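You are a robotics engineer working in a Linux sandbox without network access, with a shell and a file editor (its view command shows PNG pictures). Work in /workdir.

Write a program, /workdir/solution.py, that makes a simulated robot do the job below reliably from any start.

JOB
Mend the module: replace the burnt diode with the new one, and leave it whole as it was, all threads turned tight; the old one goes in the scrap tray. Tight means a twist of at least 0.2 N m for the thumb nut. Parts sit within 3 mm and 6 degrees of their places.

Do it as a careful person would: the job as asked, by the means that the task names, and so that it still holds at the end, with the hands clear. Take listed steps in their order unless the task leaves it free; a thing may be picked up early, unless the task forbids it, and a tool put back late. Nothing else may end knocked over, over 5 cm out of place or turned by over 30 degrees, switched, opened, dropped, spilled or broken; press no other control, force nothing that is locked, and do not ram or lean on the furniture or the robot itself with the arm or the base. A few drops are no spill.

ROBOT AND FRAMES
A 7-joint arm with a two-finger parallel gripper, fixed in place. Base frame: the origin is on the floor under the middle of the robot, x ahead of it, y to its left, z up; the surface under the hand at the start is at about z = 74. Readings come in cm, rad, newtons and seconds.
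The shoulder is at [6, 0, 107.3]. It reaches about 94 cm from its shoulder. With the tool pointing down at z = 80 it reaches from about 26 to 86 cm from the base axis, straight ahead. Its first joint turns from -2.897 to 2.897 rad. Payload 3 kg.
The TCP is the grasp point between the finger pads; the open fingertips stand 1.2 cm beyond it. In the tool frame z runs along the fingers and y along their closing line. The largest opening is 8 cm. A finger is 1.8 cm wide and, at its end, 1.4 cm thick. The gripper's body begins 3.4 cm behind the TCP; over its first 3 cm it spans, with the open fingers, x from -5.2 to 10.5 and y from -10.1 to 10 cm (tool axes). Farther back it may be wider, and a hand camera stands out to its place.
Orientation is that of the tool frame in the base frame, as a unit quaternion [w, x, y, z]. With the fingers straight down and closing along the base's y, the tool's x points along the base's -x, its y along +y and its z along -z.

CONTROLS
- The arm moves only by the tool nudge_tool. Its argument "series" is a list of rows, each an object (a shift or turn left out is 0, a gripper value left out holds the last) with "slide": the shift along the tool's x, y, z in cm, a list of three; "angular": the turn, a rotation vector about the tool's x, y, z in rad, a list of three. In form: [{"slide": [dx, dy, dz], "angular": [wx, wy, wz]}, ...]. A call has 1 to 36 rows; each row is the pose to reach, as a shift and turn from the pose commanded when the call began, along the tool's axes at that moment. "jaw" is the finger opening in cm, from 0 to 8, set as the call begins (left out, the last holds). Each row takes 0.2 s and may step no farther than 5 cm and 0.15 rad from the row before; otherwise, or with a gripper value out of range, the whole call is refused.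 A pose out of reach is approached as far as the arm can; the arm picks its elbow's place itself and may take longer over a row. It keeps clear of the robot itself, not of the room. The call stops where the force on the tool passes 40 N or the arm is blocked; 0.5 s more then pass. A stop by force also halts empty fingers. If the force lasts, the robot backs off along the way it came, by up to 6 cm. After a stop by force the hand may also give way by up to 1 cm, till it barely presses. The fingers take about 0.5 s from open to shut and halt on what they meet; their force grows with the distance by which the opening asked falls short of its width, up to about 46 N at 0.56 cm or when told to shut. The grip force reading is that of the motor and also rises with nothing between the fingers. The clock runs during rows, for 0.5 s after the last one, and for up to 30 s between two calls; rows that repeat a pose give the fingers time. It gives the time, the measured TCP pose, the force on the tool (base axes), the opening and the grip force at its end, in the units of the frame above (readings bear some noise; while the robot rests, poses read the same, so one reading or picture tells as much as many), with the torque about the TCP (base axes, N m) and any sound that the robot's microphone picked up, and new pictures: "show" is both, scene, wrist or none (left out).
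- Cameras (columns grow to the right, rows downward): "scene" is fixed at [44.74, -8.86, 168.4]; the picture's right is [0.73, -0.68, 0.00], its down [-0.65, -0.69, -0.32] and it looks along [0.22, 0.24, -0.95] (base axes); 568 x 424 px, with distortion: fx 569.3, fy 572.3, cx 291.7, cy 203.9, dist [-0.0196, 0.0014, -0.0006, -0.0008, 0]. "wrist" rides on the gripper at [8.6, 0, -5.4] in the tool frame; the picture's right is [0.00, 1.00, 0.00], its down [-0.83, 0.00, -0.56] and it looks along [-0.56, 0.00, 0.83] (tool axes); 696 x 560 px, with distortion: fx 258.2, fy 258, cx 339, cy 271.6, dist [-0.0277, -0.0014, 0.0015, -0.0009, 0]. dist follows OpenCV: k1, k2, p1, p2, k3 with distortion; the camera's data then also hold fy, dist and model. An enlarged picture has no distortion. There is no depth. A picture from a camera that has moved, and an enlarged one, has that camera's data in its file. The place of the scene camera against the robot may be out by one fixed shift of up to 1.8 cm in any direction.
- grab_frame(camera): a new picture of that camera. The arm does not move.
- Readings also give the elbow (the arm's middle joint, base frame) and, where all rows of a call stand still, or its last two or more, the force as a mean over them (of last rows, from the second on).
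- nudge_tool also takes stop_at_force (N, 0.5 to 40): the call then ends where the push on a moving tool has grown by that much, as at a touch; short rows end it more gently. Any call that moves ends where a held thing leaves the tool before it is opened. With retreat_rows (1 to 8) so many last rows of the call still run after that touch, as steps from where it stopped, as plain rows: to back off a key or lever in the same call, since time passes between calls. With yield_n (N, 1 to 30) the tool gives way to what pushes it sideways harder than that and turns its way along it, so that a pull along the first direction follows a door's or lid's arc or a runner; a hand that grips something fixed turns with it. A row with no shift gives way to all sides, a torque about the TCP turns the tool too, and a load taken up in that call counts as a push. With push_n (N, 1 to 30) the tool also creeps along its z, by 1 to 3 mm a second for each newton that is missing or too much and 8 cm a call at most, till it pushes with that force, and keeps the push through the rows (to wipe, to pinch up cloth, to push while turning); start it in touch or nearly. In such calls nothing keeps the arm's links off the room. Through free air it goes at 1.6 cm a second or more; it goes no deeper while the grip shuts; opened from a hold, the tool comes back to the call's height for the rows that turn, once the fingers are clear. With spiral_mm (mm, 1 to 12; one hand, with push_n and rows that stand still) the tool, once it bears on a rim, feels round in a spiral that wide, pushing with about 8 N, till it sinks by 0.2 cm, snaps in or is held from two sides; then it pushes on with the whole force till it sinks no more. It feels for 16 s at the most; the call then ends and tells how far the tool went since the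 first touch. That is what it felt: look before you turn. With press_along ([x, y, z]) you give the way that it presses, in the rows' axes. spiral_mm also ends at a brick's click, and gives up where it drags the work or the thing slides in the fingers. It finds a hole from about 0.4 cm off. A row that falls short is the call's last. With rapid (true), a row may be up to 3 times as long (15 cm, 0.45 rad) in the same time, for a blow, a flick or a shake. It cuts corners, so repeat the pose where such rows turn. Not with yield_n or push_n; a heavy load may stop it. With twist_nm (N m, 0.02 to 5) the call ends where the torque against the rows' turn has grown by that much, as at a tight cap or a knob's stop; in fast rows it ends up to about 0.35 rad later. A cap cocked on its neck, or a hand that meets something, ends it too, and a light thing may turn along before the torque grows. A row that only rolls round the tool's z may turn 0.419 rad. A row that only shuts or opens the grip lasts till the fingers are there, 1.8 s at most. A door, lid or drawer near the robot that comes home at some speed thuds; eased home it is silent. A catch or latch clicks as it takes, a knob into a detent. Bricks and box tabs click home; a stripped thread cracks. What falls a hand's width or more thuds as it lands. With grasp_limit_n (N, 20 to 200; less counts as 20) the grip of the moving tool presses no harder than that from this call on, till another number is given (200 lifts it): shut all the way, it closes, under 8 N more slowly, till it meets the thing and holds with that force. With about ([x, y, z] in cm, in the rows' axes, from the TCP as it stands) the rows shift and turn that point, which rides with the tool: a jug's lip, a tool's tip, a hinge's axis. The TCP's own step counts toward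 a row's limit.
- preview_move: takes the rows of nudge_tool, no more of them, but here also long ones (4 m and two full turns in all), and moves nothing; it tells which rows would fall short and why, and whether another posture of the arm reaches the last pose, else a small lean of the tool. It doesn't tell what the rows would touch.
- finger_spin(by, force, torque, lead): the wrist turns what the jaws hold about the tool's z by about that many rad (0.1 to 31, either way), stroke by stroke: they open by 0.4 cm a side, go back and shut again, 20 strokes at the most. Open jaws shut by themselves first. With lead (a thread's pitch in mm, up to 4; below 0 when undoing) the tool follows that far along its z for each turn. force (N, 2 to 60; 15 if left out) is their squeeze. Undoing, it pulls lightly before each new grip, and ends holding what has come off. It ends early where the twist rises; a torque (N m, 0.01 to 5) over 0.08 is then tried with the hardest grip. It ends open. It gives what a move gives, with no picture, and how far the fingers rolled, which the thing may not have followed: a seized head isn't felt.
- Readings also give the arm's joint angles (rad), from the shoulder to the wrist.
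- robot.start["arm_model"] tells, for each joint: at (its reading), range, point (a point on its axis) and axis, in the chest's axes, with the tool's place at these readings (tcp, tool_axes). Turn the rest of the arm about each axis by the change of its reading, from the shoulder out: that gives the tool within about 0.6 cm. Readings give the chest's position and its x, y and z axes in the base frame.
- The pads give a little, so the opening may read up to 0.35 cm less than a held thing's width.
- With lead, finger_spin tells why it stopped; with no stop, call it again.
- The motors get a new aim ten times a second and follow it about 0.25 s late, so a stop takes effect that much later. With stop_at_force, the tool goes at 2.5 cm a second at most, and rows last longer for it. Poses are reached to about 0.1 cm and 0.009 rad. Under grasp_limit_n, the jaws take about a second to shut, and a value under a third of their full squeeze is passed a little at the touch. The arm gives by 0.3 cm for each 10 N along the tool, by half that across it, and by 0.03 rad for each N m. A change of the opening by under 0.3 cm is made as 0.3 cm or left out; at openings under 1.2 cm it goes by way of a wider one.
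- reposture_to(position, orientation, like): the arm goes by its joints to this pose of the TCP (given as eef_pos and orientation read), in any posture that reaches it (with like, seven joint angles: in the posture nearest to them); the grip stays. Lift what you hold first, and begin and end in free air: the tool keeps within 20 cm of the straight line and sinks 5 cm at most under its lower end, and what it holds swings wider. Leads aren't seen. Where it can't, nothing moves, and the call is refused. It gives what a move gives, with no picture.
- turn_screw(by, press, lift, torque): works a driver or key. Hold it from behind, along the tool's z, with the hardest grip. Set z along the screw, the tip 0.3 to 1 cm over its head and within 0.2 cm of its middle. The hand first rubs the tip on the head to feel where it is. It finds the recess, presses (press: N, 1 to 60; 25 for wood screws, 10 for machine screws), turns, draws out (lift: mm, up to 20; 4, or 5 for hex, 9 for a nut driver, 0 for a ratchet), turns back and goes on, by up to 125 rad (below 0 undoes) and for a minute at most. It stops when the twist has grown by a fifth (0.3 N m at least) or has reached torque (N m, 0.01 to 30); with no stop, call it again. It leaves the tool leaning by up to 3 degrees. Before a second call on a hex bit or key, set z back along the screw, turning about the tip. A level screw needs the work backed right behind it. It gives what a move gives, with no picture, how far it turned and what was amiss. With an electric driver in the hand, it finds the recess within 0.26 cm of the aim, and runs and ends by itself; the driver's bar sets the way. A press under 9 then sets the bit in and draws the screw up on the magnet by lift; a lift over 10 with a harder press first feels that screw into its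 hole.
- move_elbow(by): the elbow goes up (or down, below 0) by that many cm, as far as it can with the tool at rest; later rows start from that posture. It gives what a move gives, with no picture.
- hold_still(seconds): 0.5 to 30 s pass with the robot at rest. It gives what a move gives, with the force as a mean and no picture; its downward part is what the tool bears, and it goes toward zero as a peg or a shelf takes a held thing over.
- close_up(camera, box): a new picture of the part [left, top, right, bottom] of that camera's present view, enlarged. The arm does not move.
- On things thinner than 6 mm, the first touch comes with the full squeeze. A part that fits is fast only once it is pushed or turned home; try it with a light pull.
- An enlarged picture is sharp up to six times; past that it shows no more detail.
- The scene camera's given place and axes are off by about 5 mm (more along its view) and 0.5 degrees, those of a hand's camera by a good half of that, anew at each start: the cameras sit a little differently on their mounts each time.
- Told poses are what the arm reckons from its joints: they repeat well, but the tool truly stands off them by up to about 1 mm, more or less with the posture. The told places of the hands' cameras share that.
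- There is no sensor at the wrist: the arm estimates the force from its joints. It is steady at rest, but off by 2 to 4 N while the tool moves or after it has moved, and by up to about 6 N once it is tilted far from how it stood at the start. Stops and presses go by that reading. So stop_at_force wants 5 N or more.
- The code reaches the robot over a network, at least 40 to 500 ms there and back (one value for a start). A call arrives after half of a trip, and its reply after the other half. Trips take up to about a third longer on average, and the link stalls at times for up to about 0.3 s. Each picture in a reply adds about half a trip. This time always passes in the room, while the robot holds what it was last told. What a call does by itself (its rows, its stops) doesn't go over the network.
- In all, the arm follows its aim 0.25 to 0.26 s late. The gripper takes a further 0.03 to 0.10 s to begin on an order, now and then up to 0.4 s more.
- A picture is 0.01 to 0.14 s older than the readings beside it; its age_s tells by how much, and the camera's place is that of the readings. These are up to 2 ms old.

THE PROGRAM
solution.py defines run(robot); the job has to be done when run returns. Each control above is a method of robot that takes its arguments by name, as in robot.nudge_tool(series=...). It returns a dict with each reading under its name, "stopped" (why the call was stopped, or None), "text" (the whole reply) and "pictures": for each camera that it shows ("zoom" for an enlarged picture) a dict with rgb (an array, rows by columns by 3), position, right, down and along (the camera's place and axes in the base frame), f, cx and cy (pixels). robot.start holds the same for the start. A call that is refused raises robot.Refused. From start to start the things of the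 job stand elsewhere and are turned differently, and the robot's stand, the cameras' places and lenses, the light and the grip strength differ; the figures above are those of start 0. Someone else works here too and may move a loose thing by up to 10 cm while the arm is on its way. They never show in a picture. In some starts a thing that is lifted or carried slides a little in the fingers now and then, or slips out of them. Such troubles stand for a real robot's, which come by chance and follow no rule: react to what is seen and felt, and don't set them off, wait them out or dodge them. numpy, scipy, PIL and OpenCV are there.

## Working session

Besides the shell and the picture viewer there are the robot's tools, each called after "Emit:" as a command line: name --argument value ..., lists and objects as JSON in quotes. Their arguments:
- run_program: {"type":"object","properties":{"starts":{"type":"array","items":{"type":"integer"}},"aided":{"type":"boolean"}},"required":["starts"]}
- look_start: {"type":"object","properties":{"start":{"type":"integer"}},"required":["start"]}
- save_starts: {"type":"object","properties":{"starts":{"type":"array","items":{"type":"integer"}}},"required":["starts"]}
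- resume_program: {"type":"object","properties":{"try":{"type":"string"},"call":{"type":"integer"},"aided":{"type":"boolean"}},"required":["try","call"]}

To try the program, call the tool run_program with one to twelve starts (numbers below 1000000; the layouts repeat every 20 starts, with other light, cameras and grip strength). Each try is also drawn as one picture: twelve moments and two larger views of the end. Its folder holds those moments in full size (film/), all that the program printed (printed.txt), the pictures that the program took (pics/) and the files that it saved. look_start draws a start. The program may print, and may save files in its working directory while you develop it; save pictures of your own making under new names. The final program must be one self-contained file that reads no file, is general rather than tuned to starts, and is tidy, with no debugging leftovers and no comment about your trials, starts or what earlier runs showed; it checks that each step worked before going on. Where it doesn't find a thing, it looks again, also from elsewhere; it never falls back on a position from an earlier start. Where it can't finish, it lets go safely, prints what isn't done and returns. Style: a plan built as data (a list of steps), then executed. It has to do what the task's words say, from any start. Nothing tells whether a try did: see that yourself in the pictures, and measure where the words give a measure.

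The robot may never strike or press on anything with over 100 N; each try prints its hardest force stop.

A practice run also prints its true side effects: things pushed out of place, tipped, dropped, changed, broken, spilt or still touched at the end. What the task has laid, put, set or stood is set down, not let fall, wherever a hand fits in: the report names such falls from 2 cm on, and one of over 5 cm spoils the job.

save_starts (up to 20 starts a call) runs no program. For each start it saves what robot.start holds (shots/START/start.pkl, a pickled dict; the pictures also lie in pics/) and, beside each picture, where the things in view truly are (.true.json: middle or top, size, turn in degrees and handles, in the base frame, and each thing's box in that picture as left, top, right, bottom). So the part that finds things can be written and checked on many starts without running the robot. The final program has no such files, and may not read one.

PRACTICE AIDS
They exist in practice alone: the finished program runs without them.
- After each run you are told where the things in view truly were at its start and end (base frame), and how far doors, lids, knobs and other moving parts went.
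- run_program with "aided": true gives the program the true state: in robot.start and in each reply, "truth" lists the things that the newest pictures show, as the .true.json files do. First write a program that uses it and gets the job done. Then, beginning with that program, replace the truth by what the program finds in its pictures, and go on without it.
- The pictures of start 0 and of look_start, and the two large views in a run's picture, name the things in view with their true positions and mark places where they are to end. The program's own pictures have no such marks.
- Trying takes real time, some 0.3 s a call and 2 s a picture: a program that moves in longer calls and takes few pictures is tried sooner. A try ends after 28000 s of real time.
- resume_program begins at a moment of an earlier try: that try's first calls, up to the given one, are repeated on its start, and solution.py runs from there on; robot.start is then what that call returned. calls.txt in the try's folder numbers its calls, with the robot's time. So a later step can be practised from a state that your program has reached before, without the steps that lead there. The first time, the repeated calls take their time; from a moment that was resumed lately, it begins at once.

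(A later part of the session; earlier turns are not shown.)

```bash
cd /workdir; cat src/d_arm.py src/f_eyes.py
```

```text
# ---------------------------------------------------------------------------------------------
# The arm. A stance is a tool pose as six numbers: position, heading (where the wrist camera
# faces, seen from above) and lean (a turn about the base's x and y).
# ---------------------------------------------------------------------------------------------

SHOULDER = np.array([6.0, 0.0, 107.3])
UPPER_ARM, FOREARM, WRIST_ASIDE, WRIST_BEHIND = 32.6, 39.3, 8.8, 20.7
LEAST_BEND, ROLL_MIDDLE, ROLL_PLAY = -0.2, -0.785, 2.55
EASY_STRETCH = 64.0                             # up to which the elbow can swing to give any roll
DOWNWARD = np.diag([-1.0, 1.0, -1.0, 1.0])
TOUCH = 6.0


class Trouble(Exception):
    """Something did not go as it should."""


def tool_at(stance):
    return pose(stance[:3], (*stance[4:], 0)) @ spin(stance[3]) @ DOWNWARD


def stance_of(tool):
    lean = np.cross(-UP, tool[:3, 2]) / np.sinc(lean_of(tool) / np.pi)
    return np.array([*tool[:3, 3], yaw_of(pose(turn=-lean) @ tool @ DOWNWARD), *lean[:2]])


def lean_of(tools):
    return np.arccos(np.clip(-tools[..., 2, 2], -1, 1))


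def upward(tools):
    """The steepest way up that keeps the fingers in their planes."""
    way = UP - tools[..., :3, 1] * tools[..., 2:3, 1]
    return way / length(way, axis=-1, keepdims=True)


def bearing(point):
    return np.arctan2(point[1] - SHOULDER[1], point[0] - SHOULDER[0])


def posture(tools):
    """For tool poses: the distance from shoulder to wrist, the wrist's bend, its roll from mid-range."""
    out = tools[..., :3, 3] - WRIST_BEHIND * tools[..., :3, 2] - SHOULDER
    x, y, z = np.einsum("...ij,...i->j...", tools[..., :3, :3], out)
    aside = np.hypot(x, y) - WRIST_ASIDE
    stretch = np.hypot(aside, z)
    at_wrist = np.arccos(np.clip((stretch ** 2 + FOREARM ** 2 - UPPER_ARM ** 2) / (2 * stretch * FOREARM), -1, 1))
    return stretch, np.arctan2(aside, z) - at_wrist, wrapped(np.arctan2(y, -x) - ROLL_MIDDLE)


def reachable(tools, spare=0.15):
    stretch, bend, roll = posture(tools)
    longest = np.where(np.abs(roll) < ROLL_PLAY, UPPER_ARM + FOREARM - spare, EASY_STRETCH)
    return (stretch > 30) & (stretch < longest) & (bend > LEAST_BEND)


def straightened(tool):
    """Where the wrist is nearly in line with the forearm, a pose just above at which it is well bent; else none."""
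    stance = stance_of(shift(z=2) @ tool)
    tools = np.array([tool_at(stance * (1, 1, 1, 1, share, share)) for share in np.linspace(1, 0, 11)])
    bends = posture(tools)[1]
    return list(tools[(bends > 0.45) & reachable(tools)][:int(bends[0] < 0.15)])


def upright_tool(position, roll):
    """The tool pointing straight down, with the last joint so far from mid-range."""
    return tool_at([*position, bearing(position) - ROLL_MIDDLE - roll, 0, 0])


def finger_boxes(opening):
    parts = ((1.8, 0.0, 1.4, -1.2, 1.2), (2.0, 0.3, 2.4, -2.4, -1.2), (2.2, 0.0, 3.6, -3.7, -2.4))
    return [block(wide, outer - inner, back, front, y=side * (opening + inner + outer) / 2)
            for wide, inner, outer, back, front in parts for side in (-1, 1)]


PALM = block(6.6, 20.2, -12, -3.5)
HAND_BOXES = [PALM, block(10.4, 14, -12, -4.5), block(7.7, 9, -12, -3.5, x=3.85), block(4, 9, -12, -4.4, x=7),
              block(4, 9, -12, -5.6, x=8.6)]
WRIST = block(13, 13, -32, -12)
HAND_CORNERS = np.vstack([corners(box) for box in (*HAND_BOXES, WRIST)])
HAND_POINTS = np.vstack([surface(box, 3.0) for box in (*HAND_BOXES, WRIST)]
                        + [surface(box * (1, 1, 0) + (0, 0, box[1, 2]), 1.2) for box in HAND_BOXES])


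def hand_points(opening):
    return np.vstack([HAND_POINTS, *(surface(box, 0.8) for box in finger_boxes(opening))])


def eased(stances, step):
    """Tool poses, one for each row, that run along a line of stances and start and end gently."""
    changes = np.diff(stances, axis=0)
    rows = np.maximum(length(changes[:, :3], axis=1) / step,
                      (np.abs(changes[:, 3]) + length(changes[:, 4:], axis=1)) / 0.14)
    marks = np.concatenate([[0], np.cumsum(rows + 1e-6)])
    count = int(np.ceil(min(marks[-1] + 2, 3 * marks[-1])))
    paces = np.minimum(np.minimum(np.arange(1, count + 1), np.arange(count, 0, -1)), 3)
    times = np.cumsum(paces) / paces.sum() * marks[-1]
    return [tool_at(stance) for stance in np.transpose([np.interp(times, marks, numbers) for numbers in stances.T])]


class Arm:
    """Moves the tool to absolute poses. Keeps the measured pose (frame) and the commanded one (aim)."""

    def __init__(self, robot):
        self.robot = robot
        self.carrying = self.halted = False
        self._read(robot.start)
        self.aim = self.frame

    def _read(self, reply):
        w, x, y, z = reply["orientation"]
        self.frame = pose(reply["eef_pos"], Rotation.from_quat((x, y, z, w)).as_rotvec())
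        self.opening = reply["grip_width"]
        self.load = -reply["wrist_force"][2]
        self.roll = reply["joint angles"][6] - ROLL_MIDDLE

    def _order(self, control, aim=None, **arguments):
        """One call, after which the commanded pose is this aim, or else wherever the tool has got to."""
        reply = control(**arguments)
        self._read(reply)
        self.halted = aim is None or bool(reply["stopped"]) or np.greater(gap(aim, self.frame), (0.8, 0.08)).any()
        self.aim = self.frame if self.halted else aim
        if self.carrying and (self.opening < 0.5 or "left the tool" in (reply["stopped"] or "")):
            self.carrying = False
            raise Trouble("it slipped out of the fingers")
        return reply

    def _send(self, steps, **options):
        """One call with rows given as (shift, turn) from the commanded pose."""
        series = [{"slide": list(map(float, slide)), "angular": list(map(float, turn))} for slide, turn in steps]
        return self._order(self.robot.nudge_tool, self.aim @ pose(*steps[-1]), series=series, **options)

    def follow(self, tools, **options):
        """Run through tool poses. Tells whether the last one was reached without a stop."""
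        while tools:
            steps = [(step[:3, 3], turn_of(step)) for step in inverse(self.aim) @ tools[:36]]
            steps = list(itertools.takewhile(lambda step: length(step[1]) < 2.9, steps))
            self._send(steps, **options)
            if self.halted:
                return False
            tools = tools[len(steps):]
        return True

    def trim(self):
        """In free air: let the commanded pose, which is only reckoned, drift towards the measured one."""
        miss = inverse(self.aim) @ self.frame
        slide = miss[:3, 3] - 0.7 * np.clip(miss[:3, 3], -0.12, 0.12)
        self.aim = self.aim @ pose(slide, 0.3 * turn_of(miss))

    def line_to(self, target):
        """The stances here and at a target, with the turn between them inside the last joint's range."""
        start, end = stance_of(self.aim), stance_of(target)
        turn = wrapped(bearing(end) - bearing(start)) - (posture(target)[2] - self.roll)
        if max(gap(self.aim, target) * np.array([0.02, 1])) < 0.2:
            turn = 0.0
        end[3] = start[3] + turn + wrapped(end[3] - start[3] - turn)
        return np.array([start, end])

    def move(self, target, step=1.5):
        if max(gap(self.aim, target)) > 0.002 and not self.follow(eased(self.line_to(target), step) + [target]):
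            raise Trouble("the arm was held up")

    def retrace(self, tools):
        """Go back to the first of some poses from wherever among them the tool was held up."""
        reached = np.argmin([np.dot(gap(self.frame, tool), (1, 10)) for tool in tools])
        back = tools[:max(reached, 1)][::-1]
        self.follow(eased(self.line_to(back[0]), 1.5) + back)

    def feel(self, way, careful=0.6):
        """Shift by a vector, slowly on its last part, until something is touched. Tells whether it was."""
        start, span = self.aim, length(way)
        quick = max(span - careful, 0.0)
        marks = [*np.linspace(0, quick, int(np.ceil(quick / 0.45)) + 1)[1:],
                 *np.linspace(quick, span, int(np.ceil((span - quick) / 0.15)) + 1)[1:]]
        if self.follow([shift(*way * mark / span) @ start for mark in marks], stop_at_force=TOUCH):
            return False
        self.aim = shift(*way * ((self.frame - start)[:3, 3] @ way) / span ** 2) @ start
        return True

    def feel_down(self, target, beyond=0.0, up=UP):
        """Sink to a pose, and so far beyond it, until something is touched. Gives the height left over it."""
        self.move(shift(*up * (up @ (self.aim - target)[:3, 3])) @ target)
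        for _ in range(3):
            before = up @ (self.aim - target)[:3, 3]
            touched = self.feel(-up * (before + beyond), 0.6 + beyond)
            height = up @ (self.frame - target)[:3, 3]
            if not touched or height < 0.15 or height > before - 0.1:
                break
        return height

    def press_down(self, **options):
        """Push straight down, whichever way the tool leans."""
        along = (-self.frame[2, :3]).tolist()
        self._order(self.robot.nudge_tool, series=[{}] * 10, press_along=along, **options)

    def set_jaw(self, opening):
        self.carrying = False
        self._send([(np.zeros(3), np.zeros(3))] * 2, jaw=opening)
        if opening > 0:
            self.trim()

    def stroke(self, angle, point, opening):
        """Set the fingers, then roll about the tool's z while shifting to a point."""
        count, way = int(np.ceil(abs(angle) / 0.4)), placed(inverse(self.aim), point)
        self._send([(way * share, (0, 0, angle * share)) for share in np.arange(count + 1) / count], jaw=opening)
        if self.halted:
            raise Trouble("the fingers were held up as they turned")

    def spin_fingers(self, **arguments):
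        return self._order(self.robot.finger_spin, **arguments)["text"]


# ---------------------------------------------------------------------------------------------
# Looking for things
# ---------------------------------------------------------------------------------------------

ENOUGH_EDGES = 0.5
PLAIN_EDGES = 0.7                               # so many that the colours need not be asked
ENOUGH_COLOUR = 0.5
ENOUGH_LIKENESS = 0.25
ENOUGH_PROOF = 1.0                              # edges and likeness together


class Eyes:
    """Takes the camera to where it can see, and keeps the bench up to date with what it sees."""

    def __init__(self, robot, bench):
        self.robot, self.bench, self.arm, self.module = robot, bench, bench.arm, bench.module
        self.lens = View(robot.start["pictures"]["wrist"])
        self.on_tool = inverse(self.arm.frame) @ self.lens.told
        self.mounting = np.eye(4)
        self.white = {camera: guess_white(picture["rgb"]) for camera, picture in robot.start["pictures"].items()}

    def _view(self, picture, but=None):
        hiders = [(self.arm.frame, box) for box in (PALM, *finger_boxes(self.arm.opening))]
        if self.bench.held not in (None, but):
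            hiders.append((self.bench.held.frame, grown(self.bench.held.kind.bounds, 0.2)))
        return View(picture, self.white["wrist"], self.mounting, hiders)

    def scene(self):
        return View(self.robot.grab_frame(camera="scene")["pictures"]["scene"], self.white["scene"])

    def wide(self):
        return self._view(self.robot.grab_frame(camera="wrist")["pictures"]["wrist"])

    def close(self, points, but=None):
        """An enlarged wrist picture that takes in some points."""
        pixels = self.lens.pixels(placed(inverse(self.arm.frame @ self.on_tool @ self.mounting), points))
        low, high = (np.clip(pick(pixels, 0), 0, self.lens.size) for pick in (np.min, np.max))
        size = self.lens.size * np.clip(((high - low) / self.lens.size).max(), 1 / 6, 0.9)
        corner = np.clip((low + high - size) / 2, 0, self.lens.size - size)
        box = [int(value) for value in (*corner, *corner + size)]
        return self._view(self.robot.close_up(camera="wrist", box=box)["pictures"]["zoom"], but)

    def close_to(self, thing, margin):
        return self.close(placed(thing.frame, corners(grown(thing.kind.bounds, margin))), thing)

    def hiders(self, *but):
        return [(thing.frame, box) for thing in self.bench.standing(*but) for box in thing.kind.shape.boxes]

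    # ----- the module and its surroundings

    def _module_in(self, view):
        seeds = blobs(view, MODULE, TABLE + 3) + blobs(view, NUT, TABLE + 6)
        seeds = [seed for index, seed in enumerate(seeds) if length(seed - SHOULDER) < 105
                 and all(length((seed - other)[:2]) > 4 for other in seeds[:index])]
        found = [search_colours([view], MODULE.shape, (*seed[:2], TABLE, 0), (7, 7, 0, np.pi / 2)) for seed in seeds]
        return max(found, key=lambda pair: pair[1], default=(None, 0.0))

    def _set_module(self, frame):
        """Of the module's two like poses, take the one nearer its last, or else facing away from the robot."""
        ahead = frame[:3, 3] - SHOULDER if self.module.local is None else self.module.frame[:3, 1]
        self.module.put(frame if frame[:3, 1] @ ahead > 0 else frame @ spin(np.pi))

    def find_module(self):
        """Look from here, then from high over the place that the scene camera is aimed at."""
        overhead = View(self.robot.start["pictures"]["scene"])
        vantage = 0.8 * overhead.on_level(overhead.centre, TABLE) * (1, 1, 0) + (TABLE + 32) * UP
        for roll in (None, 0.8, -0.8, -2.3, 2.3):
            if roll is not None:
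                self.bench.travel(upright_tool(vantage, roll))
            frame, score = max(map(self._module_in, (self.scene(), self.wide())), key=lambda pair: pair[1])
            if score < ENOUGH_COLOUR:
                continue
            self._set_module(frame)
            self.bench.travel(self.over_box(22, -np.pi / 2))
            view = self.wide()
            frame, score = search_colours([view], MODULE.shape, (*frame[:3, 3], yaw_of(frame)), (4, 4, 0, 0.15))
            if score > ENOUGH_COLOUR * (0.7 if self.bench.held else 1):
                self._set_module(frame)
                self._measure_white(view)
                return
        raise Trouble("the module is not to be seen")

    def _measure_white(self, view):
        pixels = view.project(placed(self.module.frame, MODULE.shape.patches[0][1]))
        column, row = np.rint(pixels[view.colour_at("pale", pixels) > 0]).astype(int).T
        self.white["wrist"] = np.percentile(view.picture["rgb"][row, column], 70, axis=0)

    def over_box(self, height, turn=0.0):
        """Above the box, facing along it or turned from that."""
        point = placed(self.module.frame, (0, 0, height))
        tools = np.array([tool_at([*point, yaw_of(self.module.frame) + side, 0, 0]) for side in (0, np.pi)])
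        return turn_about(point, turn * UP) @ tools[np.abs(posture(tools)[2]).argmin()]

    def look_round(self):
        """Pictures from above the box in all directions: wide ones, and enlarged ones of the box."""
        wide, close = [], []
        for roll in np.linspace(2.3, -2.3, 4):
            self.bench.travel(upright_tool(placed(self.module.frame, (0, 0, 20)), roll))
            wide.append(self.wide())
            close.append(self.close(placed(self.module.frame, corners(grown(BOX_SPACE, 1.0)))))
        return wide, close

    def survey(self):
        """Find the module, learn from it how the wrist camera sits, and map what stands round it."""
        self.find_module()
        wide, close = self.look_round()
        lid = self.bench["lid"]
        seats = np.array([shift(z=LID_SEAT) @ spin(turn) for turn in (0, np.pi)])
        lid.mount(self.module, seats[colour_score(close, LID.shape, self.module.frame @ seats).argmax()])
        for name, stud in zip(("first nut", "second nut"), STUDS):
            self.bench[name].mount(self.module, shift(stud, 0, NUT_SEAT))
        self.bench.travel(self.over_box(12))
        close.append(self.close(placed(self.module.frame, corners(BOX_SPACE))))
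        shape, guess = self.bench.assembly(), self.module.frame
        numbers, share = fit_edges(
            [(view, shape, lambda n, told=view.told: inverse(nudged(told, n[:6])) @ nudged(guess, n[6:]))
             for view in close], (0.45, 0.45, 0.45, 0.009, 0.009, 0.009, 0.6, 0.6, 0, 0, 0, 0.025))
        if share < ENOUGH_EDGES:
            raise Trouble("the box does not look as a closed box should")
        self.mounting = nudged(np.eye(4), numbers)
        self.module.put(nudged(guess, numbers[6:]))
        self.map_table([View(view.picture, self.white["wrist"], self.mounting, view.hiders) for view in wide])

    def map_table(self, views):
        """Note the bare table and the large things in wide pictures, and where the new diode seems to be."""
        self.bench.overviews = views
        behind = (*placed(self.module.frame, (0, 24, 0)), yaw_of(self.module.frame))
        frame, score = search_colours(views, LEAFLET.shape, behind, (18, 18, 0, 0.5), trials=5000)
        if score > ENOUGH_COLOUR / 2:
            self.bench["leaflet"].put(frame)
        for name in ("scrap tray", "holder"):
            self.spot_large(self.bench[name], views)
        diode = self.bench["new diode"]
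        if diode.local is None:
            spots = flat(self.spots(diode, view) for view in views)
            votes = [sum(length(spot - other) < 1.5 for other in spots) + self._alone(spot, views) for spot in spots]
            if spots:
                diode.local = shift(*spots[np.argmax(votes)][:2], TABLE)

    def _alone(self, spot, views):
        """2 where there is table all round a spot, less where there is not."""
        around = spot * (1, 1, 0) + np.array([point for point, *_ in ring(2.5, TABLE, 16)])
        return 2 * np.max([view.colour_at("table", view.project(around)) for view in views], 0).mean()

    def spot_large(self, thing, views):
        """Find the tray or the holder in wide pictures by its colour. Tells whether it was found."""
        found = [search_colours([view], thing.kind.shape, (*spot[:2], TABLE, 0), (3, 3, 0, np.pi / 2))
                 for view in views for spot in self.spots(thing, view)]
        frame, score = max(found, key=lambda pair: pair[1], default=(None, 0.0))
        if score > ENOUGH_COLOUR:
            thing.put(frame)
        return score > ENOUGH_COLOUR

    def spots(self, thing, view):
        """Points in reach where a picture has a thing's colour and no other thing accounts for it."""
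        others = self.bench.standing(thing)
        relief, spots = Relief(others), []
        for foot in blobs(view, thing.kind, TABLE):
            ray = np.linspace(view.eye, foot, 1000)
            spot = ray[np.argmax(ray[:, 2] < relief.at(ray) + max(thing.kind.middle, 0.1))]
            if not any(length((spot - other.middle)[:2]) < 1.6 for other in others if other.kind.lines):
                spots.append(spot)
        spots = np.reshape(spots, (-1, 3))
        return list(spots[self.bench.open_ground(spots)])

    def inspect(self):
        """Look at the box from above and bring the module's pose up to date. Gives the picture."""
        for _ in range(4):
            before = self.module.frame
            self.bench.travel(self.over_box(12))
            view = self.close(placed(before, corners(BOX_SPACE)))
            frame, share = fit_pose([view], self.bench.assembly(), before, (0.7, 0.7, 0, 0, 0, 0.05))
            if share < ENOUGH_EDGES:
                self.find_module()
                continue
            self.module.put(frame)
            if gap(before, frame)[0] < 0.5:
                return view
        raise Trouble("the box does not look as it should")

    def inspect_twice(self):
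        """Pictures of the box from its end and from its side."""
        views = [self.inspect()]
        self.bench.travel(self.over_box(12, -np.pi / 2))
        return views + [self.close(placed(self.module.frame, corners(BOX_SPACE)))]

    def confirm_module(self):
        """With a part in the hand: see that the module still lies where it lay."""
        frame, share = fit_pose([self.wide()], self.bench.assembly(), self.module.frame, (1, 1, 0, 0, 0, 0.05))
        if share < ENOUGH_EDGES / 2 or gap(frame, self.module.frame)[0] > 0.5:
            self.find_module()
            raise Trouble("the module has moved")

    def read_diodes(self):
        """Tell the burnt diode from the sound ones, and which way their stripes point."""
        views = self.inspect_twice()
        seats = np.array([[shift(x, 0, DIODE_SEAT) @ spin(turn) for turn in (0, np.pi)] for x in SOCKETS])
        ways = colour_score(views, BURNT_DIODE.shape, self.module.frame @ seats.reshape(-1, 4, 4)).reshape(-1, 2)
        top = face(block(1.6, 1.1, 0, 2.7), 2, 1, 0.1)
        burns = np.array([np.mean([view.colour_at("burnt", view.project(placed(self.module.frame @ seat, top))) > 0
                                   for view in views]) for seat in seats[:, 0]])
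        order = np.argsort(-burns)
        if burns[order[0]] < 2 * burns[order[1]] + 0.05:
            raise Trouble("no diode stands out as burnt")
        for name, socket in zip(("burnt diode", "sound diode", "other sound diode"), order):
            self.bench[name].mount(self.module, seats[socket, ways[socket].argmax()])
        self.bench["new diode"].seat = seats[order[0], ways[order[1:]].sum(0).argmax()]

    def _fit_seated(self, views, part, guess):
        turns = (0.05, 0.05, 0.0 if part.kind is NUT else 0.05)
        return fit_pose(views, part.kind.shape, guess, (0.3, 0.3, 0.6, *turns), self.hiders(part))

    def sits_right(self, part):
        """Tells whether a part is seen to sit on the module as it should."""
        frame, share = self._fit_seated(self.inspect_twice(), part, part.frame)
        distance, angle = gap(frame, self.module.frame @ part.seat)
        return share > ENOUGH_EDGES and distance < 0.25 and angle < 0.09

    # ----- loose things

    def _fit_loose(self, views, thing, guess, reach, turn):
        """Fit a thing that lies about so. Gives its pose, the share of edges found and its colour score."""
        kind, upright = thing.kind, tilt_of(guess) < 0.6
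        turn = 0.0 if kind is NUT and upright else turn
        spreads, pivot = [(reach, reach, 0, 0, 0, turn)], shift(*placed(guess, (0, 0, kind.middle)))
        if kind.on_pins and upright:
            spreads, pivot = [*spreads, (reach, reach, 0, 0.3, 0, turn)], stood_up(guess)
        frame, share = fit_simplest(views, kind.shape, guess, spreads, self.hiders(thing), pivot)
        return frame, share, colour_score(views, kind.shape, frame[None])[0]

    def check(self, thing):
        """From where the hand is, bring a loose thing's pose up to date. Tells whether it was seen."""
        turn = 0.7 / max(length(thing.kind.bounds[1]), 4)
        frame, share, score = self._fit_loose([self.close_to(thing, 1.0)], thing, thing.frame, 0.7, turn)
        thing.known = share > PLAIN_EDGES or share > ENOUGH_EDGES and score > 0.6 * ENOUGH_COLOUR
        if thing.known:
            thing.put(frame)
        return thing.known

    def check_in_hand(self, thing):
        """Bring up to date how a thing sits in the fingers. Tells whether that could be seen."""
        pivot = self.arm.frame @ shift(*placed(thing.local, (0, 0, thing.kind.middle)))
        spreads = np.outer((0.12, 0.4, 1), (0.6, 0.1, 0.6, 0.0, 0.2, 0.0 if thing.kind is NUT else 0.04))
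        frame, share = fit_simplest([self.close_to(thing, 0.8)], thing.kind.shape, thing.frame, spreads, pivot=pivot)
        if share > ENOUGH_EDGES:
            thing.put(frame, self.arm)
        return share > ENOUGH_EDGES

    def _search_areas(self, thing):
        """Where and how widely to look: where a thing was, where the scene camera shows its like, all round."""
        last = self.module.middle if thing.local is None else thing.middle
        if thing.local is not None:
            yield from ((last, reach) for reach in (4, 8, 13))
        spots = sorted(self.spots(thing, self.scene()), key=lambda spot: length(spot - last))
        yield from ((spot, 5) for spot in spots[:3])
        around = placed(self.module.frame, lattice((-33, -11, 11, 33), (-11, 11), [0.0]))
        yield from ((point, 13) for point in sorted(around, key=lambda point: length(point - last)))

    def _two_views(self, point, height, reach):
        """Enlarged pictures from two sides of what lies within some reach of a point."""
        views = []
        for turn in (-0.6, 0.9):
            station = self.bench.lookout(point, height, bearing(point) + turn)
            if station is not None:
                self.bench.travel(station)
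                views.append(self.close(point + corners(block(2 * reach, 2 * reach, -1.5, 2.0))))
        return views

    def find(self, thing):
        """Search the table for a loose thing."""
        thing.known = False
        size = length(thing.kind.bounds[1, :2])
        for point, reach in self._search_areas(thing):
            point = np.array([*point[:2], TABLE + 1])
            views = self._two_views(point, 7 + reach + size / 2, reach + size / 3)
            if not thing.kind.lines:
                if self.spot_large(thing, views):
                    return
                continue
            tried = []
            for frame, score in self._guesses(thing, views, point, reach + 3):
                spot = placed(frame, thing.kind.bounds.mean(0))
                if score > ENOUGH_LIKENESS and all(length(spot - other) > 2 for other in tried):
                    tried.append(spot)
                    if self._identify(thing, self._two_views(spot, 9, size + 1.3), frame):
                        return
        raise Trouble(f"the {thing.name} is not to be seen")

    def _guesses(self, thing, views, point, reach, starts=()):
        """The likeliest few poses of a thing within reach of a point, each with its score."""
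        if not views:
            return []
        kind, others, random = thing.kind, self.bench.standing(thing), np.random.default_rng(0)
        clues, relief = [Clues(view, others) for view in views], Relief(others)
        places = (*point, 0) + random.uniform(-1, 1, (int(600 * reach ** 2), 4)) * (reach, reach, 0, np.pi)
        places[:, 2] = relief.at(places) + 0.8
        hued = np.max([view.colour_at(kind.colour, view.project(places[:, :3])) for view in clues], 0) > 0
        places = places[(hued | (kind is LID)) & self.bench.open_ground(places[:, :3])][:int(1000 * kind.bounds[1, 0]) + 3000]
        if thing.seat is not None:
            starts = [*starts, *(shift(z=up) @ self.module.frame @ thing.seat for up in (0, 0.3, 0.6))]
        frames = [*starts, *flat(relief.lay(kind, rest, places) for rest in kind.rests if len(places))]
        if not frames:
            return []

        def score(frames, width, most):
            doubt = relief.oddness(kind, frames) + 0.006 * length(frames[:, :2, 3] - point[:2], axis=1)
            return likeness(clues, kind.shape, frames, width, most) - min(reach / 8, 1) * doubt

        frames = np.vstack(breed(kind, np.array(frames), score)[:, None] @ kind.lookalikes)
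        frames = best_apart(kind, frames, score(frames, 0.1, np.inf), 4)
        return list(zip(frames, score(frames, 0.1, np.inf)))

    def _identify(self, thing, views, guess):
        """Tells whether close pictures show a thing about as guessed; if so, notes just how it lies."""
        kind, fits = thing.kind, []
        relief, hiders = Relief(self.bench.standing(thing)), self.hiders(thing)
        if thing.seat is not None:
            frame, share = self._fit_seated(views, thing, self.module.frame @ thing.seat)
            if share > PLAIN_EDGES and length((frame - guess)[:2, 3]) < 3:
                self.bench.note(thing, frame)
                return True
        for frame, score in self._guesses(thing, views, placed(guess, kind.bounds.mean(0)), 1.5, [guess]):
            pivot = shift(*placed(frame, kind.bounds.mean(0)))
            turn = 0.3 / length(kind.bounds[1, :2])
            frame = plain_nut(frame) if kind is NUT else frame
            free, share = fit_pose(views, kind.shape, frame, (0.2, 0.2, 0.2, 0.1, turn, turn), hiders, pivot)
            level = self.bench.settled(thing, [free])[0]
            if np.less(gap(level, free), (0.8, 0.35)).all():
                level, level_share = fit_pose(views, kind.shape, level, (0.2, 0.2, 0, 0, 0, turn), hiders, pivot)
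                free, share = (level, level_share) if level_share > share - 0.06 else (free, share)
            fits.append((1.5 * share + score - relief.oddness(kind, free[None])[0], share, score, free))
        _, share, score, frame = max(fits, key=lambda fit: fit[0], default=(0, 0, 0, None))
        if share < ENOUGH_EDGES or share + score < ENOUGH_PROOF:
            return False
        self.bench.note(thing, frame)
        return True
```

```bash
cd /workdir; cat dev/st.py dev/z1.py dev/z3.py dev/mk.sh dev/show.sh dev/e12.py dev/ed.py; ls runs | tail -14
```

```text
"""state(run,n): bench of a recorded run after n calls (replayed with that run's own code), in today's classes"""
from rp import *
def _old(run,n):
    f=f'/workdir/dev/cache/{run}_{n}.pkl'; os.makedirs('/workdir/dev/cache',exist_ok=True)
    if not os.path.exists(f):
        import types; m=types.ModuleType('old'); sys.modules['old']=m; G=m.__dict__; exec(compile(open(f'/workdir/runs/{run}/solution.py').read(),'old','exec'),G)
        try: G['_run'](G['_Rec'](Replay(run,n)))
        except Stop: pass
        j=G['_S']['job']
        pickle.dump(dict(things={k:(t.local,'arm' if t.base is j.arm else t.base and 'module',t.known,t.seat) for k,t in j.bench.things.items()},
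            white=j.eyes.white,mounting=j.eyes.mounting,over=[v.no for v in j.bench.overviews]),open(f,'wb'))
    return pickle.load(open(f,'rb'))
def state(run,n):
    s=_old(run,n); r=Replay(run,n); job=Job(r); job.eyes.white=s['white']; job.eyes.mounting=s['mounting']
    def view(no):
        for name,kw,rep in r.calls:
            if 'orientation' in rep: last=rep
            for c,p in rep['pictures'].items():
                if p['no']==no:
                    keep=dict(vars(job.arm)); job.arm._read(last)
                    v=job.eyes._view(r.full(rep)['pictures'][c]); vars(job.arm).update(keep); v.no=no; return v
    for name,kw,rep in r.calls[:n+1]:
        if 'orientation' in rep: job.arm._read(rep); job.arm.aim=job.arm.frame
    job.bench.overviews=[view(k) for k in s['over']]
    for k,(local,base,known,seat) in s['things'].items():
        t=job.bench[k]; t.local,t.known,t.seat=local,known,seat; t.base={'arm':job.arm,'module':job.module,None:None}[base]
    job.view=view; return job
from st import *
job=state('039_start132',210); b=job.bench; t=b['new diode']
print(inverse(b.module.frame)@t.frame, bearing(t.middle),yaw_of(t.frame))
for x in b.standing(): print(x.name,placed(inverse(b.module.frame),x.middle))
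m=t.middle; br=bearing(m); out=np.array([np.cos(br),np.sin(br),0]); side=np.cross(UP,out)
for h in (1.3,1.7):
  for head in (0,np.pi):
    s=''
    for lean in np.arange(0.3,1.01,0.1):
        T=tool_at([*m[:2],TABLE+h,br+head,*(-lean*side[:2])]); T=shift(*-0.5*T[:3,2]*(1,1,0))@T
        s+=' %.1f:%s/%4.1f'%(lean,'R' if reachable(T[None])[0] and reachable(shift(z=4)@T[None])[0] else '-',Relief(b.standing(t),0.25).room(T[None],hand_points(4.0))[0])
    print(h,'%.1f'%head,s,posture(T)[2])
from st import *
job=state('039_start136',494); b=job.bench; t=b['first nut']
for n in ('scrap tray','holder','leaflet'): print(n,placed(inverse(b.module.frame),b[n].middle))
S=[]
for k in range(4):
    b.shuffle=np.random.default_rng(k).permutation(3000); S+=list(b.free_spots(t,0.0,True)[0])
leans=np.arange(-60,61,5)
for s in S[:48]:
    out=''
    for rest,base in ((np.pi,180),(np.pi/2,-90)):
        F=np.array([b.module.frame@s@spin(a)@shift(z=0.5 if base==180 else 0.3)@NUT.resting((rest,0,0)) for a in np.arange(12)*np.pi/6])
        H=holds_of(NUT,np.radians(np.arange(-180,180,5)))
        T=F[:,None]@H; e=b.effort(t,T,NUT.opening(H)); ok=np.isfinite(e)
        sg=np.degrees(lean_of(T))*np.sign(T[...,2,0])
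        out+='  %4.0f..%3.0f'%(sg[ok].min(initial=0),sg[ok].max(initial=0))
    print(s[:3,3],'r %.0f'%length(((b.module.frame@s)[:3,3]-SHOULDER)[:2]),out)
#!/bin/bash
cd /workdir; cat src/*.py $1 dev/wrap.py > solution.py; python -c "import ast;ast.parse(open('solution.py').read())"
#!/bin/bash
# show.sh folder from to n
sed -n "/$2/,/$3/p" $( [ -d runs/$1 ] && echo runs/$1 || echo dev/fk/$1 )/log.txt | sed 's/nudge_ _send<//; s/follow<//; s/<attempt//; s/the force on the tool changed by as much as was asked.*/touch/; s/  */ /g' | cut -c1-${5:-200} | awk '/fit check_in_hand/{c++; if(c%3!=1 && SH=="") next} {print}' SH=$SH | head -${4:-80}

# ---- practice only: lets carried things fall
import os as _os, pickle as _pk
_D=dict(rows=None,rng=None,plan=None)
_follow=Arm.follow
def _dfollow(self,tools,**options):
    if self.carrying and _D['rows'] is not None and not options:
        if _D['rows']<len(tools):
            k=_D['rows']; _D['rows']=None
            if k: _follow(self,tools[:k])
            self.carrying=False; log('!!!! DROP',_S['job'].bench.held.name,self.frame[:3,3])
            _follow(self,[self.aim]*2,jaw=min(8,self.opening+1.5)); _follow(self,tools[k:k+2]); raise Trouble('induced drop')
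        _D['rows']-=len(tools)
    return _follow(self,tools,**options)
Arm.follow=_dfollow
_carry=carry_out
def carry_out(job,step,troubles):
    if _D['plan'] is None:
        r=np.random.default_rng(int(abs(job.arm.frame[0,3]*1000+job.eyes.white['wrist'][0]*100)))
        steps=[s.words for s in PLAN if s.thing and s.action is not Job.locate]
        _D['plan']={w:int(r.integers(3,13)) for w in [steps[4],steps[5],steps[r.choice([0,1,2,3,6,7,8,9])]]}
        print('END plan',{k[:22]:v for k,v in _D['plan'].items()})
    _D['rows']=_D['plan'].get(step.words)
    return _carry(job,step,troubles)
def sub(f,a,b):
    f=f if '/' in f else [x for x in __import__('glob').glob('/workdir/src/*.py') if x.split('/')[-1].startswith(f)][0]
    s=open(f).read(); assert s.count(a)==1,(f,s.count(a),a); open(f,'w').write(s.replace(a,b))
def between(f,start,end,new):
    f=f if '/' in f else [x for x in __import__('glob').glob('/workdir/src/*.py') if x.split('/')[-1].startswith(f)][0]
    s=open(f).read(); assert s.count(start)==1,(f,s.count(start),start); i=s.index(start); j=s.index(end,i+1) if end else len(s); open(f,'w').write(s[:i]+new+s[j:])
039_start137
039_start138
040_start131
041_start131
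042_start127
042_start132
042_start135
042_start136
042_start139
042_start140
042_start141
042_start142
042_start143
042_start146
```

```bash
cd /workdir; for s in 127 141 143; do echo == $s; grep -n "trouble\|DROP\|slipped\|END" runs/042_start$s/log.txt | cut -c1-170 | head -24; done
```

```text
== 127
2:[   0.0 #0] >>>> END plan {'put the burnt diode in': 3, 'plug in the new diode': 8, 'screw the first thumb ': 4}
180:[ 302.0 #130] !!!! DROP burnt diode [60.9  19.24 79.08]
183:[ 304.0 #132] >>>>   trouble: induced drop
198:[ 324.0 #142] >>>>   trouble: the fingers can't get at the burnt diode
201:[ 330.4 #144] >>>>   trouble: the fingers can't get at the burnt diode
204:[ 334.8 #146] >>>>   trouble: the fingers can't get at the burnt diode
207:[ 339.2 #148] >>>>   trouble: the fingers can't get at the burnt diode
210:[ 343.6 #150] >>>>   trouble: the fingers can't get at the burnt diode
213:[ 348.1 #152] >>>>   trouble: the fingers can't get at the burnt diode
216:[ 352.7 #154] >>>>   trouble: the fingers can't get at the burnt diode
219:[ 357.1 #156] >>>>   trouble: the fingers can't get at the burnt diode
225:[ 365.1 #159] >>>> END cpu 23s
== 141
2:[   0.0 #0] >>>> END plan {'put the burnt diode in': 8, 'plug in the new diode': 7, 'take off the second th': 11}
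116:[ 252.7 #90] !!!! DROP second nut [36.48 57.18 84.75]
119:[ 255.0 #92] >>>>   trouble: induced drop
168:[ 322.7 #124] >>>>   trouble: it slipped out of the fingers
246:[ 421.7 #176] !!!! DROP burnt diode [33.59 59.08 81.46]
249:[ 424.0 #178] >>>>   trouble: induced drop
342:[ 549.3 #236] !!!! DROP new diode [ 1.12 63.3  79.26]
345:[ 551.6 #238] >>>>   trouble: induced drop
444:[ 721.7 #302] >>>>   trouble: it slipped out of the fingers
463:[ 748.5 #314] >>>>   trouble: the fingers can't get at the new diode
469:[ 756.5 #318] >>>>   trouble: the fingers can't get at the new diode
475:[ 764.3 #322] >>>>   trouble: the fingers can't get at the new diode
481:[ 772.3 #326] >>>>   trouble: the fingers can't get at the new diode
487:[ 780.3 #330] >>>>   trouble: the fingers can't get at the new diode
493:[ 788.1 #334] >>>>   trouble: the fingers can't get at the new diode
499:[ 795.8 #338] >>>>   trouble: the fingers can't get at the new diode
505:[ 804.1 #341] >>>> END cpu 109s
== 143
2:[   0.0 #0] >>>> END plan {'put the burnt diode in': 9, 'plug in the new diode': 10, 'take off the lid': 4}
130:[ 275.4 #102] !!!! DROP lid [38.61 43.32 80.73]
133:[ 277.8 #104] >>>>   trouble: induced drop
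205:[ 385.0 #156] !!!! DROP burnt diode [38.64 43.27 82.99]
208:[ 387.4 #158] >>>>   trouble: induced drop
276:[ 484.2 #200] !!!! DROP new diode [30.55 70.95 79.59]
279:[ 486.7 #202] >>>>   trouble: induced drop
345:[ 607.6 #245] >>>>   trouble: it slipped out of the fingers
437:[ 782.9 #307] >>>>   trouble: it slipped out of the fingers
459:[ 817.5 #323] >>>>   trouble: the fingers can't get at the new diode
465:[ 825.4 #327] >>>>   trouble: the fingers can't get at the new diode
471:[ 833.5 #331] >>>>   trouble: the fingers can't get at the new diode
477:[ 841.4 #335] >>>>   trouble: the fingers can't get at the new diode
483:[ 849.5 #339] >>>>   trouble: the fingers can't get at the new diode
489:[ 857.2 #343] >>>>   trouble: the fingers can't get at the new diode
495:[ 865.6 #346] >>>> END cpu 133s
```

```bash
cd /workdir; cat dev/wrap.py dev/pv.py dev/rp.py
```

```text
# ======================= development wrapper =======================
import sys as _sys, time as _time, pickle as _pickle, traceback as _tb
np.set_printoptions(precision=2, suppress=True, linewidth=220)
_LOG=[]; _S=dict(clock=0,truth={},pics=0,calls=[],short=[],job=None,n=0)
def log(*a): _LOG.append(f"[{_S['clock']:6.1f} #{_S['n']}] "+' '.join(str(x) for x in a))
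def print(*a):
    log('>>>>',*a)
    if str(a[0]).startswith(('  trouble','Not done','The module','CRASH','END')): _S['short'].append(f"{_S['clock']:.0f}s {_S.get('step','')}: "+' '.join(map(str,a)))
    else: _S['step']=str(a[0])[:28]
def _who(k=2):
    f=_sys._getframe(k); out=[]
    while f and len(out)<3:
        if f.f_code.co_name[0]!='<': out.append(f.f_code.co_name)
        f=f.f_back
    return '<'.join(out)
def _six(T): return np.r_[T[:3,3],np.degrees(turn_of(T))]
_fp=fit_pose
def fit_pose(views,shape,guess,spread,hiders=(),pivot=None):
    t=_time.process_time(); T,s=_fp(views,shape,guess,spread,hiders,pivot)
    P=shift(*guess[:3,3]) if pivot is None else pivot
    log('fit',_who(),'pic',[getattr(v,'no',None) for v in views],f'share {s:.2f} change',_six(inverse(P)@T@inverse(guess)@P),f'{_time.process_time()-t:.1f}s'); return T,s
_sc=search_colours
def search_colours(views,shape,place,spread,lying=np.eye(4),trials=1000):
    T,s=_sc(views,shape,place,spread,lying,trials)
    if s>0.3: log('   colours',_who(),[getattr(v,'no',None) for v in views],f'{s:.2f}',_six(T))
    return T,s
_vi=View.__init__
def _vinit(self,picture,*a,**k): _vi(self,picture,*a,**k); self.no=picture.get('no')
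View.__init__=_vinit
_NAMES={'module':'upturned module','lid':'diode box lid','first nut':'thumb nut','second nut':'thumb nut','new diode':'diode','holder':'diode holder'}
_put=Thing.put
def _tput(self,frame,base=None):
    _put(self,frame,base); c=placed(frame,(0,0,3.15) if self.name=='module' else self.kind.bounds.mean(0))
    ts=_S['truth'].get(_NAMES.get(self.name,self.name),[]); out=''
    if ts:
        t=min(ts,key=lambda t:length(c-t['centre'])); out=f"err {c-t['centre']} yaw {np.degrees(wrapped(yaw_of(frame)-np.radians(t['yaw']))):.1f} tilt {t['tilt']}"
    log('  put',self.name,_who(),'hand' if base is not None else '',_six(frame),out)
Thing.put=_tput
class _Rec:
    def __init__(s,r):
        s.r=r; s.Refused=r.Refused; s.start=r.start; s.note('start',{},r.start)
    def note(s,name,kw,rep):
        _S['clock']=rep.get('clock',_S['clock'])
        for cam,p in rep.get('pictures',{}).items(): p['no']=_S['pics']; _S['pics']+=1
        if rep.get('truth'):
            _S['truth']={}
            for t in rep['truth']:
                if 'centre' in t: _S['truth'].setdefault(t['name'],[]).append(t)
        _S['calls'].append((name,kw,{**rep,'pictures':{c:{k:v for k,v in p.items() if k!='rgb'} for c,p in rep.get('pictures',{}).items()}}))
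        if name not in('start','grab_frame','close_up'):
            extra=rep['text'].split('chest axes')[-1].split('\n',1)[1:]
            extra=[l for l in ''.join(extra).split('\n') if l and not l.startswith('stops so far')]
            log('    ',name[:6],_who(5),len(kw.get('series',[])),{k:v for k,v in kw.items() if k!='series'},np.array(rep['eef_pos']),'F',rep['wrist_force'],'w',rep['grip_width'],rep['finger_force'],'q7',rep['joint angles'][6],*[e[:110] for e in extra])
            _S['last']=len(_LOG)-1
    def __getattr__(s,name):
        def call(**kw):
            _S['n']+=1
            if _S['n']>1500: raise SystemError('too many calls')
            rep=getattr(s.r,name)(**kw); s.note(name,kw,rep); return rep
        return call
_ord=Arm._order
def _order(self,control,aim=None,**k):
    r=_ord(self,control,aim,**k)
    if aim is not None and length((self.frame-aim)[:3,3])>0.17: _LOG[_S['last']]+=f" MISS {(self.frame-aim)[:3,3]}"
    return r
Arm._order=_order
_ji=Job.__init__
def _jinit(self,robot): _ji(self,robot); _S['job']=self
Job.__init__=_jinit
class _Again:
    """recorded replies up to a call, then the live robot"""
    def __init__(s,r,run,upto):
        import glob
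        s.r=r; s.Refused=r.Refused; s.calls=_pickle.load(open(f'/workdir/runs/{run}/calls.pkl','rb')); s.P=sorted(glob.glob(f'/workdir/runs/{run}/pics/*.png')); s.n=0; s.upto=upto
        s.start=s.full(s.calls[0][2])
    def full(s,rep):
        return {**rep,'pictures':{c:{**p,'rgb':cv2.imread(s.P[p['no']])[...,::-1].copy()} for c,p in rep.get('pictures',{}).items()}}
    def __getattr__(s,name):
        def call(**kw):
            if s.n>=s.upto: return getattr(s.r,name)(**kw)
            s.n+=1; nm,_,rep=s.calls[s.n]; assert nm==name,(s.n,nm,name); return s.full(rep)
        return call
_run=run
def run(robot,folder='.'):
    if robot.start.get('clock',0)>2: robot=_Again(robot,*eval(open('/workdir/dev/resume.txt').read()))
    try: _run(_Rec(robot))
    except BaseException: print('CRASH',_tb.format_exc()[-900:])
    finally:
        j=_S['job']
        if j: log('mounting',_six(j.eyes.mounting),j.eyes.white)
        print('END',f'cpu {_time.process_time():.0f}s')
        open(folder+'/log.txt','w').write('\n'.join(_LOG)+'\n'); _pickle.dump(_S['calls'],open(folder+'/calls.pkl','wb'))
        _sys.stdout.write('\n'.join(_S['short'])[-2200:]+'\n')
"""pv.py run cols scale n n n : tile the numbered pictures of a run"""
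import sys; sys.path.insert(0,'/workdir/dev')
from dl import *
def pics(run): return sorted(glob.glob(f'/workdir/runs/{run}/pics/*.png'))
if __name__=='__main__':
    ims=[]
    for a in sys.argv[4:]:
        run,n=(a.split(':') if ':' in a else (sys.argv[1],a)); f=pics(run)[int(n)]; im=cv2.imread(f); im=(255*(im/255)**0.75).astype(np.uint8)
        cv2.putText(im,f'{run[4:]}:{n}',(5,25),0,0.8,(0,0,255),2); ims.append(im)
    tile(ims,int(sys.argv[2]),float(sys.argv[3]))
"""replay a recorded run: job=replay(run,ncalls)"""
import sys; sys.path.insert(0,'/workdir/dev')
import dl
from dl import *
class Stop(BaseException): pass
class Replay:
    class Refused(Exception): pass
    def __init__(s,run,upto):
        s.calls=pickle.load(open(f'/workdir/runs/{run}/calls.pkl','rb')); s.P=sorted(glob.glob(f'/workdir/runs/{run}/pics/*.png')); s.n=0; s.upto=upto
        s.start=s.full(s.calls[0][2])
    def full(s,rep):
        return {**rep,'pictures':{c:{**p,'rgb':cv2.imread(s.P[p['no']])[...,::-1].copy()} for c,p in rep.get('pictures',{}).items()}}
    def __getattr__(s,name):
        def call(**kw):
            if s.n>=s.upto: raise Stop
            s.n+=1; nm,_,rep=s.calls[s.n]; assert nm==name,(s.n,nm,name); return s.full(rep)
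        return call
def replay(run,upto):
    r=Replay(run,upto); job=Job(r); job.robot=r
    try:
        for step in PLAN: carry_out(job,step,(Trouble,))
    except Stop: pass
    return job
```

```bash
cd /workdir; for s in 127 141 143; do echo == $s; grep -n "_identify\|put .*note" runs/042_start$s/log.txt | cut -c1-220 | tail -4; done
```

```text
== 127
194:[ 324.0 #142] fit _identify<find<locate pic [33, 34] share 0.73 change [-0.03 -0.02  0.06  0.95  2.48  2.05] 0.1s
195:[ 324.0 #142] fit _identify<find<locate pic [33, 34] share 0.32 change [-0.04 -0.01 -0.02  0.75  2.44 -0.16] 0.1s
196:[ 324.0 #142] fit _identify<find<locate pic [33, 34] share 0.39 change [ 0.07  0.18 -0.    0.    0.   -0.67] 0.1s
197:[ 324.0 #142]   put burnt diode note<_identify<find  [ 63.68  19.58  75.2   38.9  -39.48 -86.65] err [ 0.55 -0.09 -0.63] yaw -0.7 tilt 129
== 141
456:[ 743.5 #312] fit _identify<find<locate pic [78, 79] share 0.68 change [ 0.01 -0.01  0.   -0.   -0.    0.03] 0.1s
457:[ 743.5 #312] fit _identify<find<locate pic [78, 79] share 0.38 change [-0.03 -0.08  0.07 -2.02 -0.93 -0.56] 0.1s
458:[ 743.5 #312] fit _identify<find<locate pic [78, 79] share 0.31 change [ 0.06  0.02  0.05  7.25 -3.64 -8.29] 0.1s
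459:[ 743.5 #312]   put new diode note<_identify<find  [17.76 62.75 75.2  89.8  -7.07 -7.07] err [ 0.15 -0.08 -0.  ] yaw -1.0 tilt 90
== 143
452:[ 812.6 #321] fit _identify<find<locate pic [84, 85] share 0.51 change [ 0.04  0.11 -0.31  4.07 12.52  1.5 ] 0.1s
453:[ 812.6 #321] fit _identify<find<locate pic [84, 85] share 0.42 change [-0.24 -0.02  0.    0.    0.    0.04] 0.1s
454:[ 812.6 #321] fit _identify<find<locate pic [84, 85] share 0.43 change [ 0.09  0.02  0.07 -5.19 -0.84  4.61] 0.1s
455:[ 812.6 #321]   put new diode note<_identify<find  [ 56.17  39.68  75.2  -42.97 -99.79  99.79] err [ 0.09 -0.05 -0.  ] yaw -1.6 tilt 90
```

```bash
cd /workdir/dev; export OMP_NUM_THREADS=1 OPENBLAS_NUM_THREADS=1; python pv.py 042_start127 3 0.75 33 042_start141:78 042_start143:84 34 042_start141:79 042_start143:85
```

```text
(no output)
```

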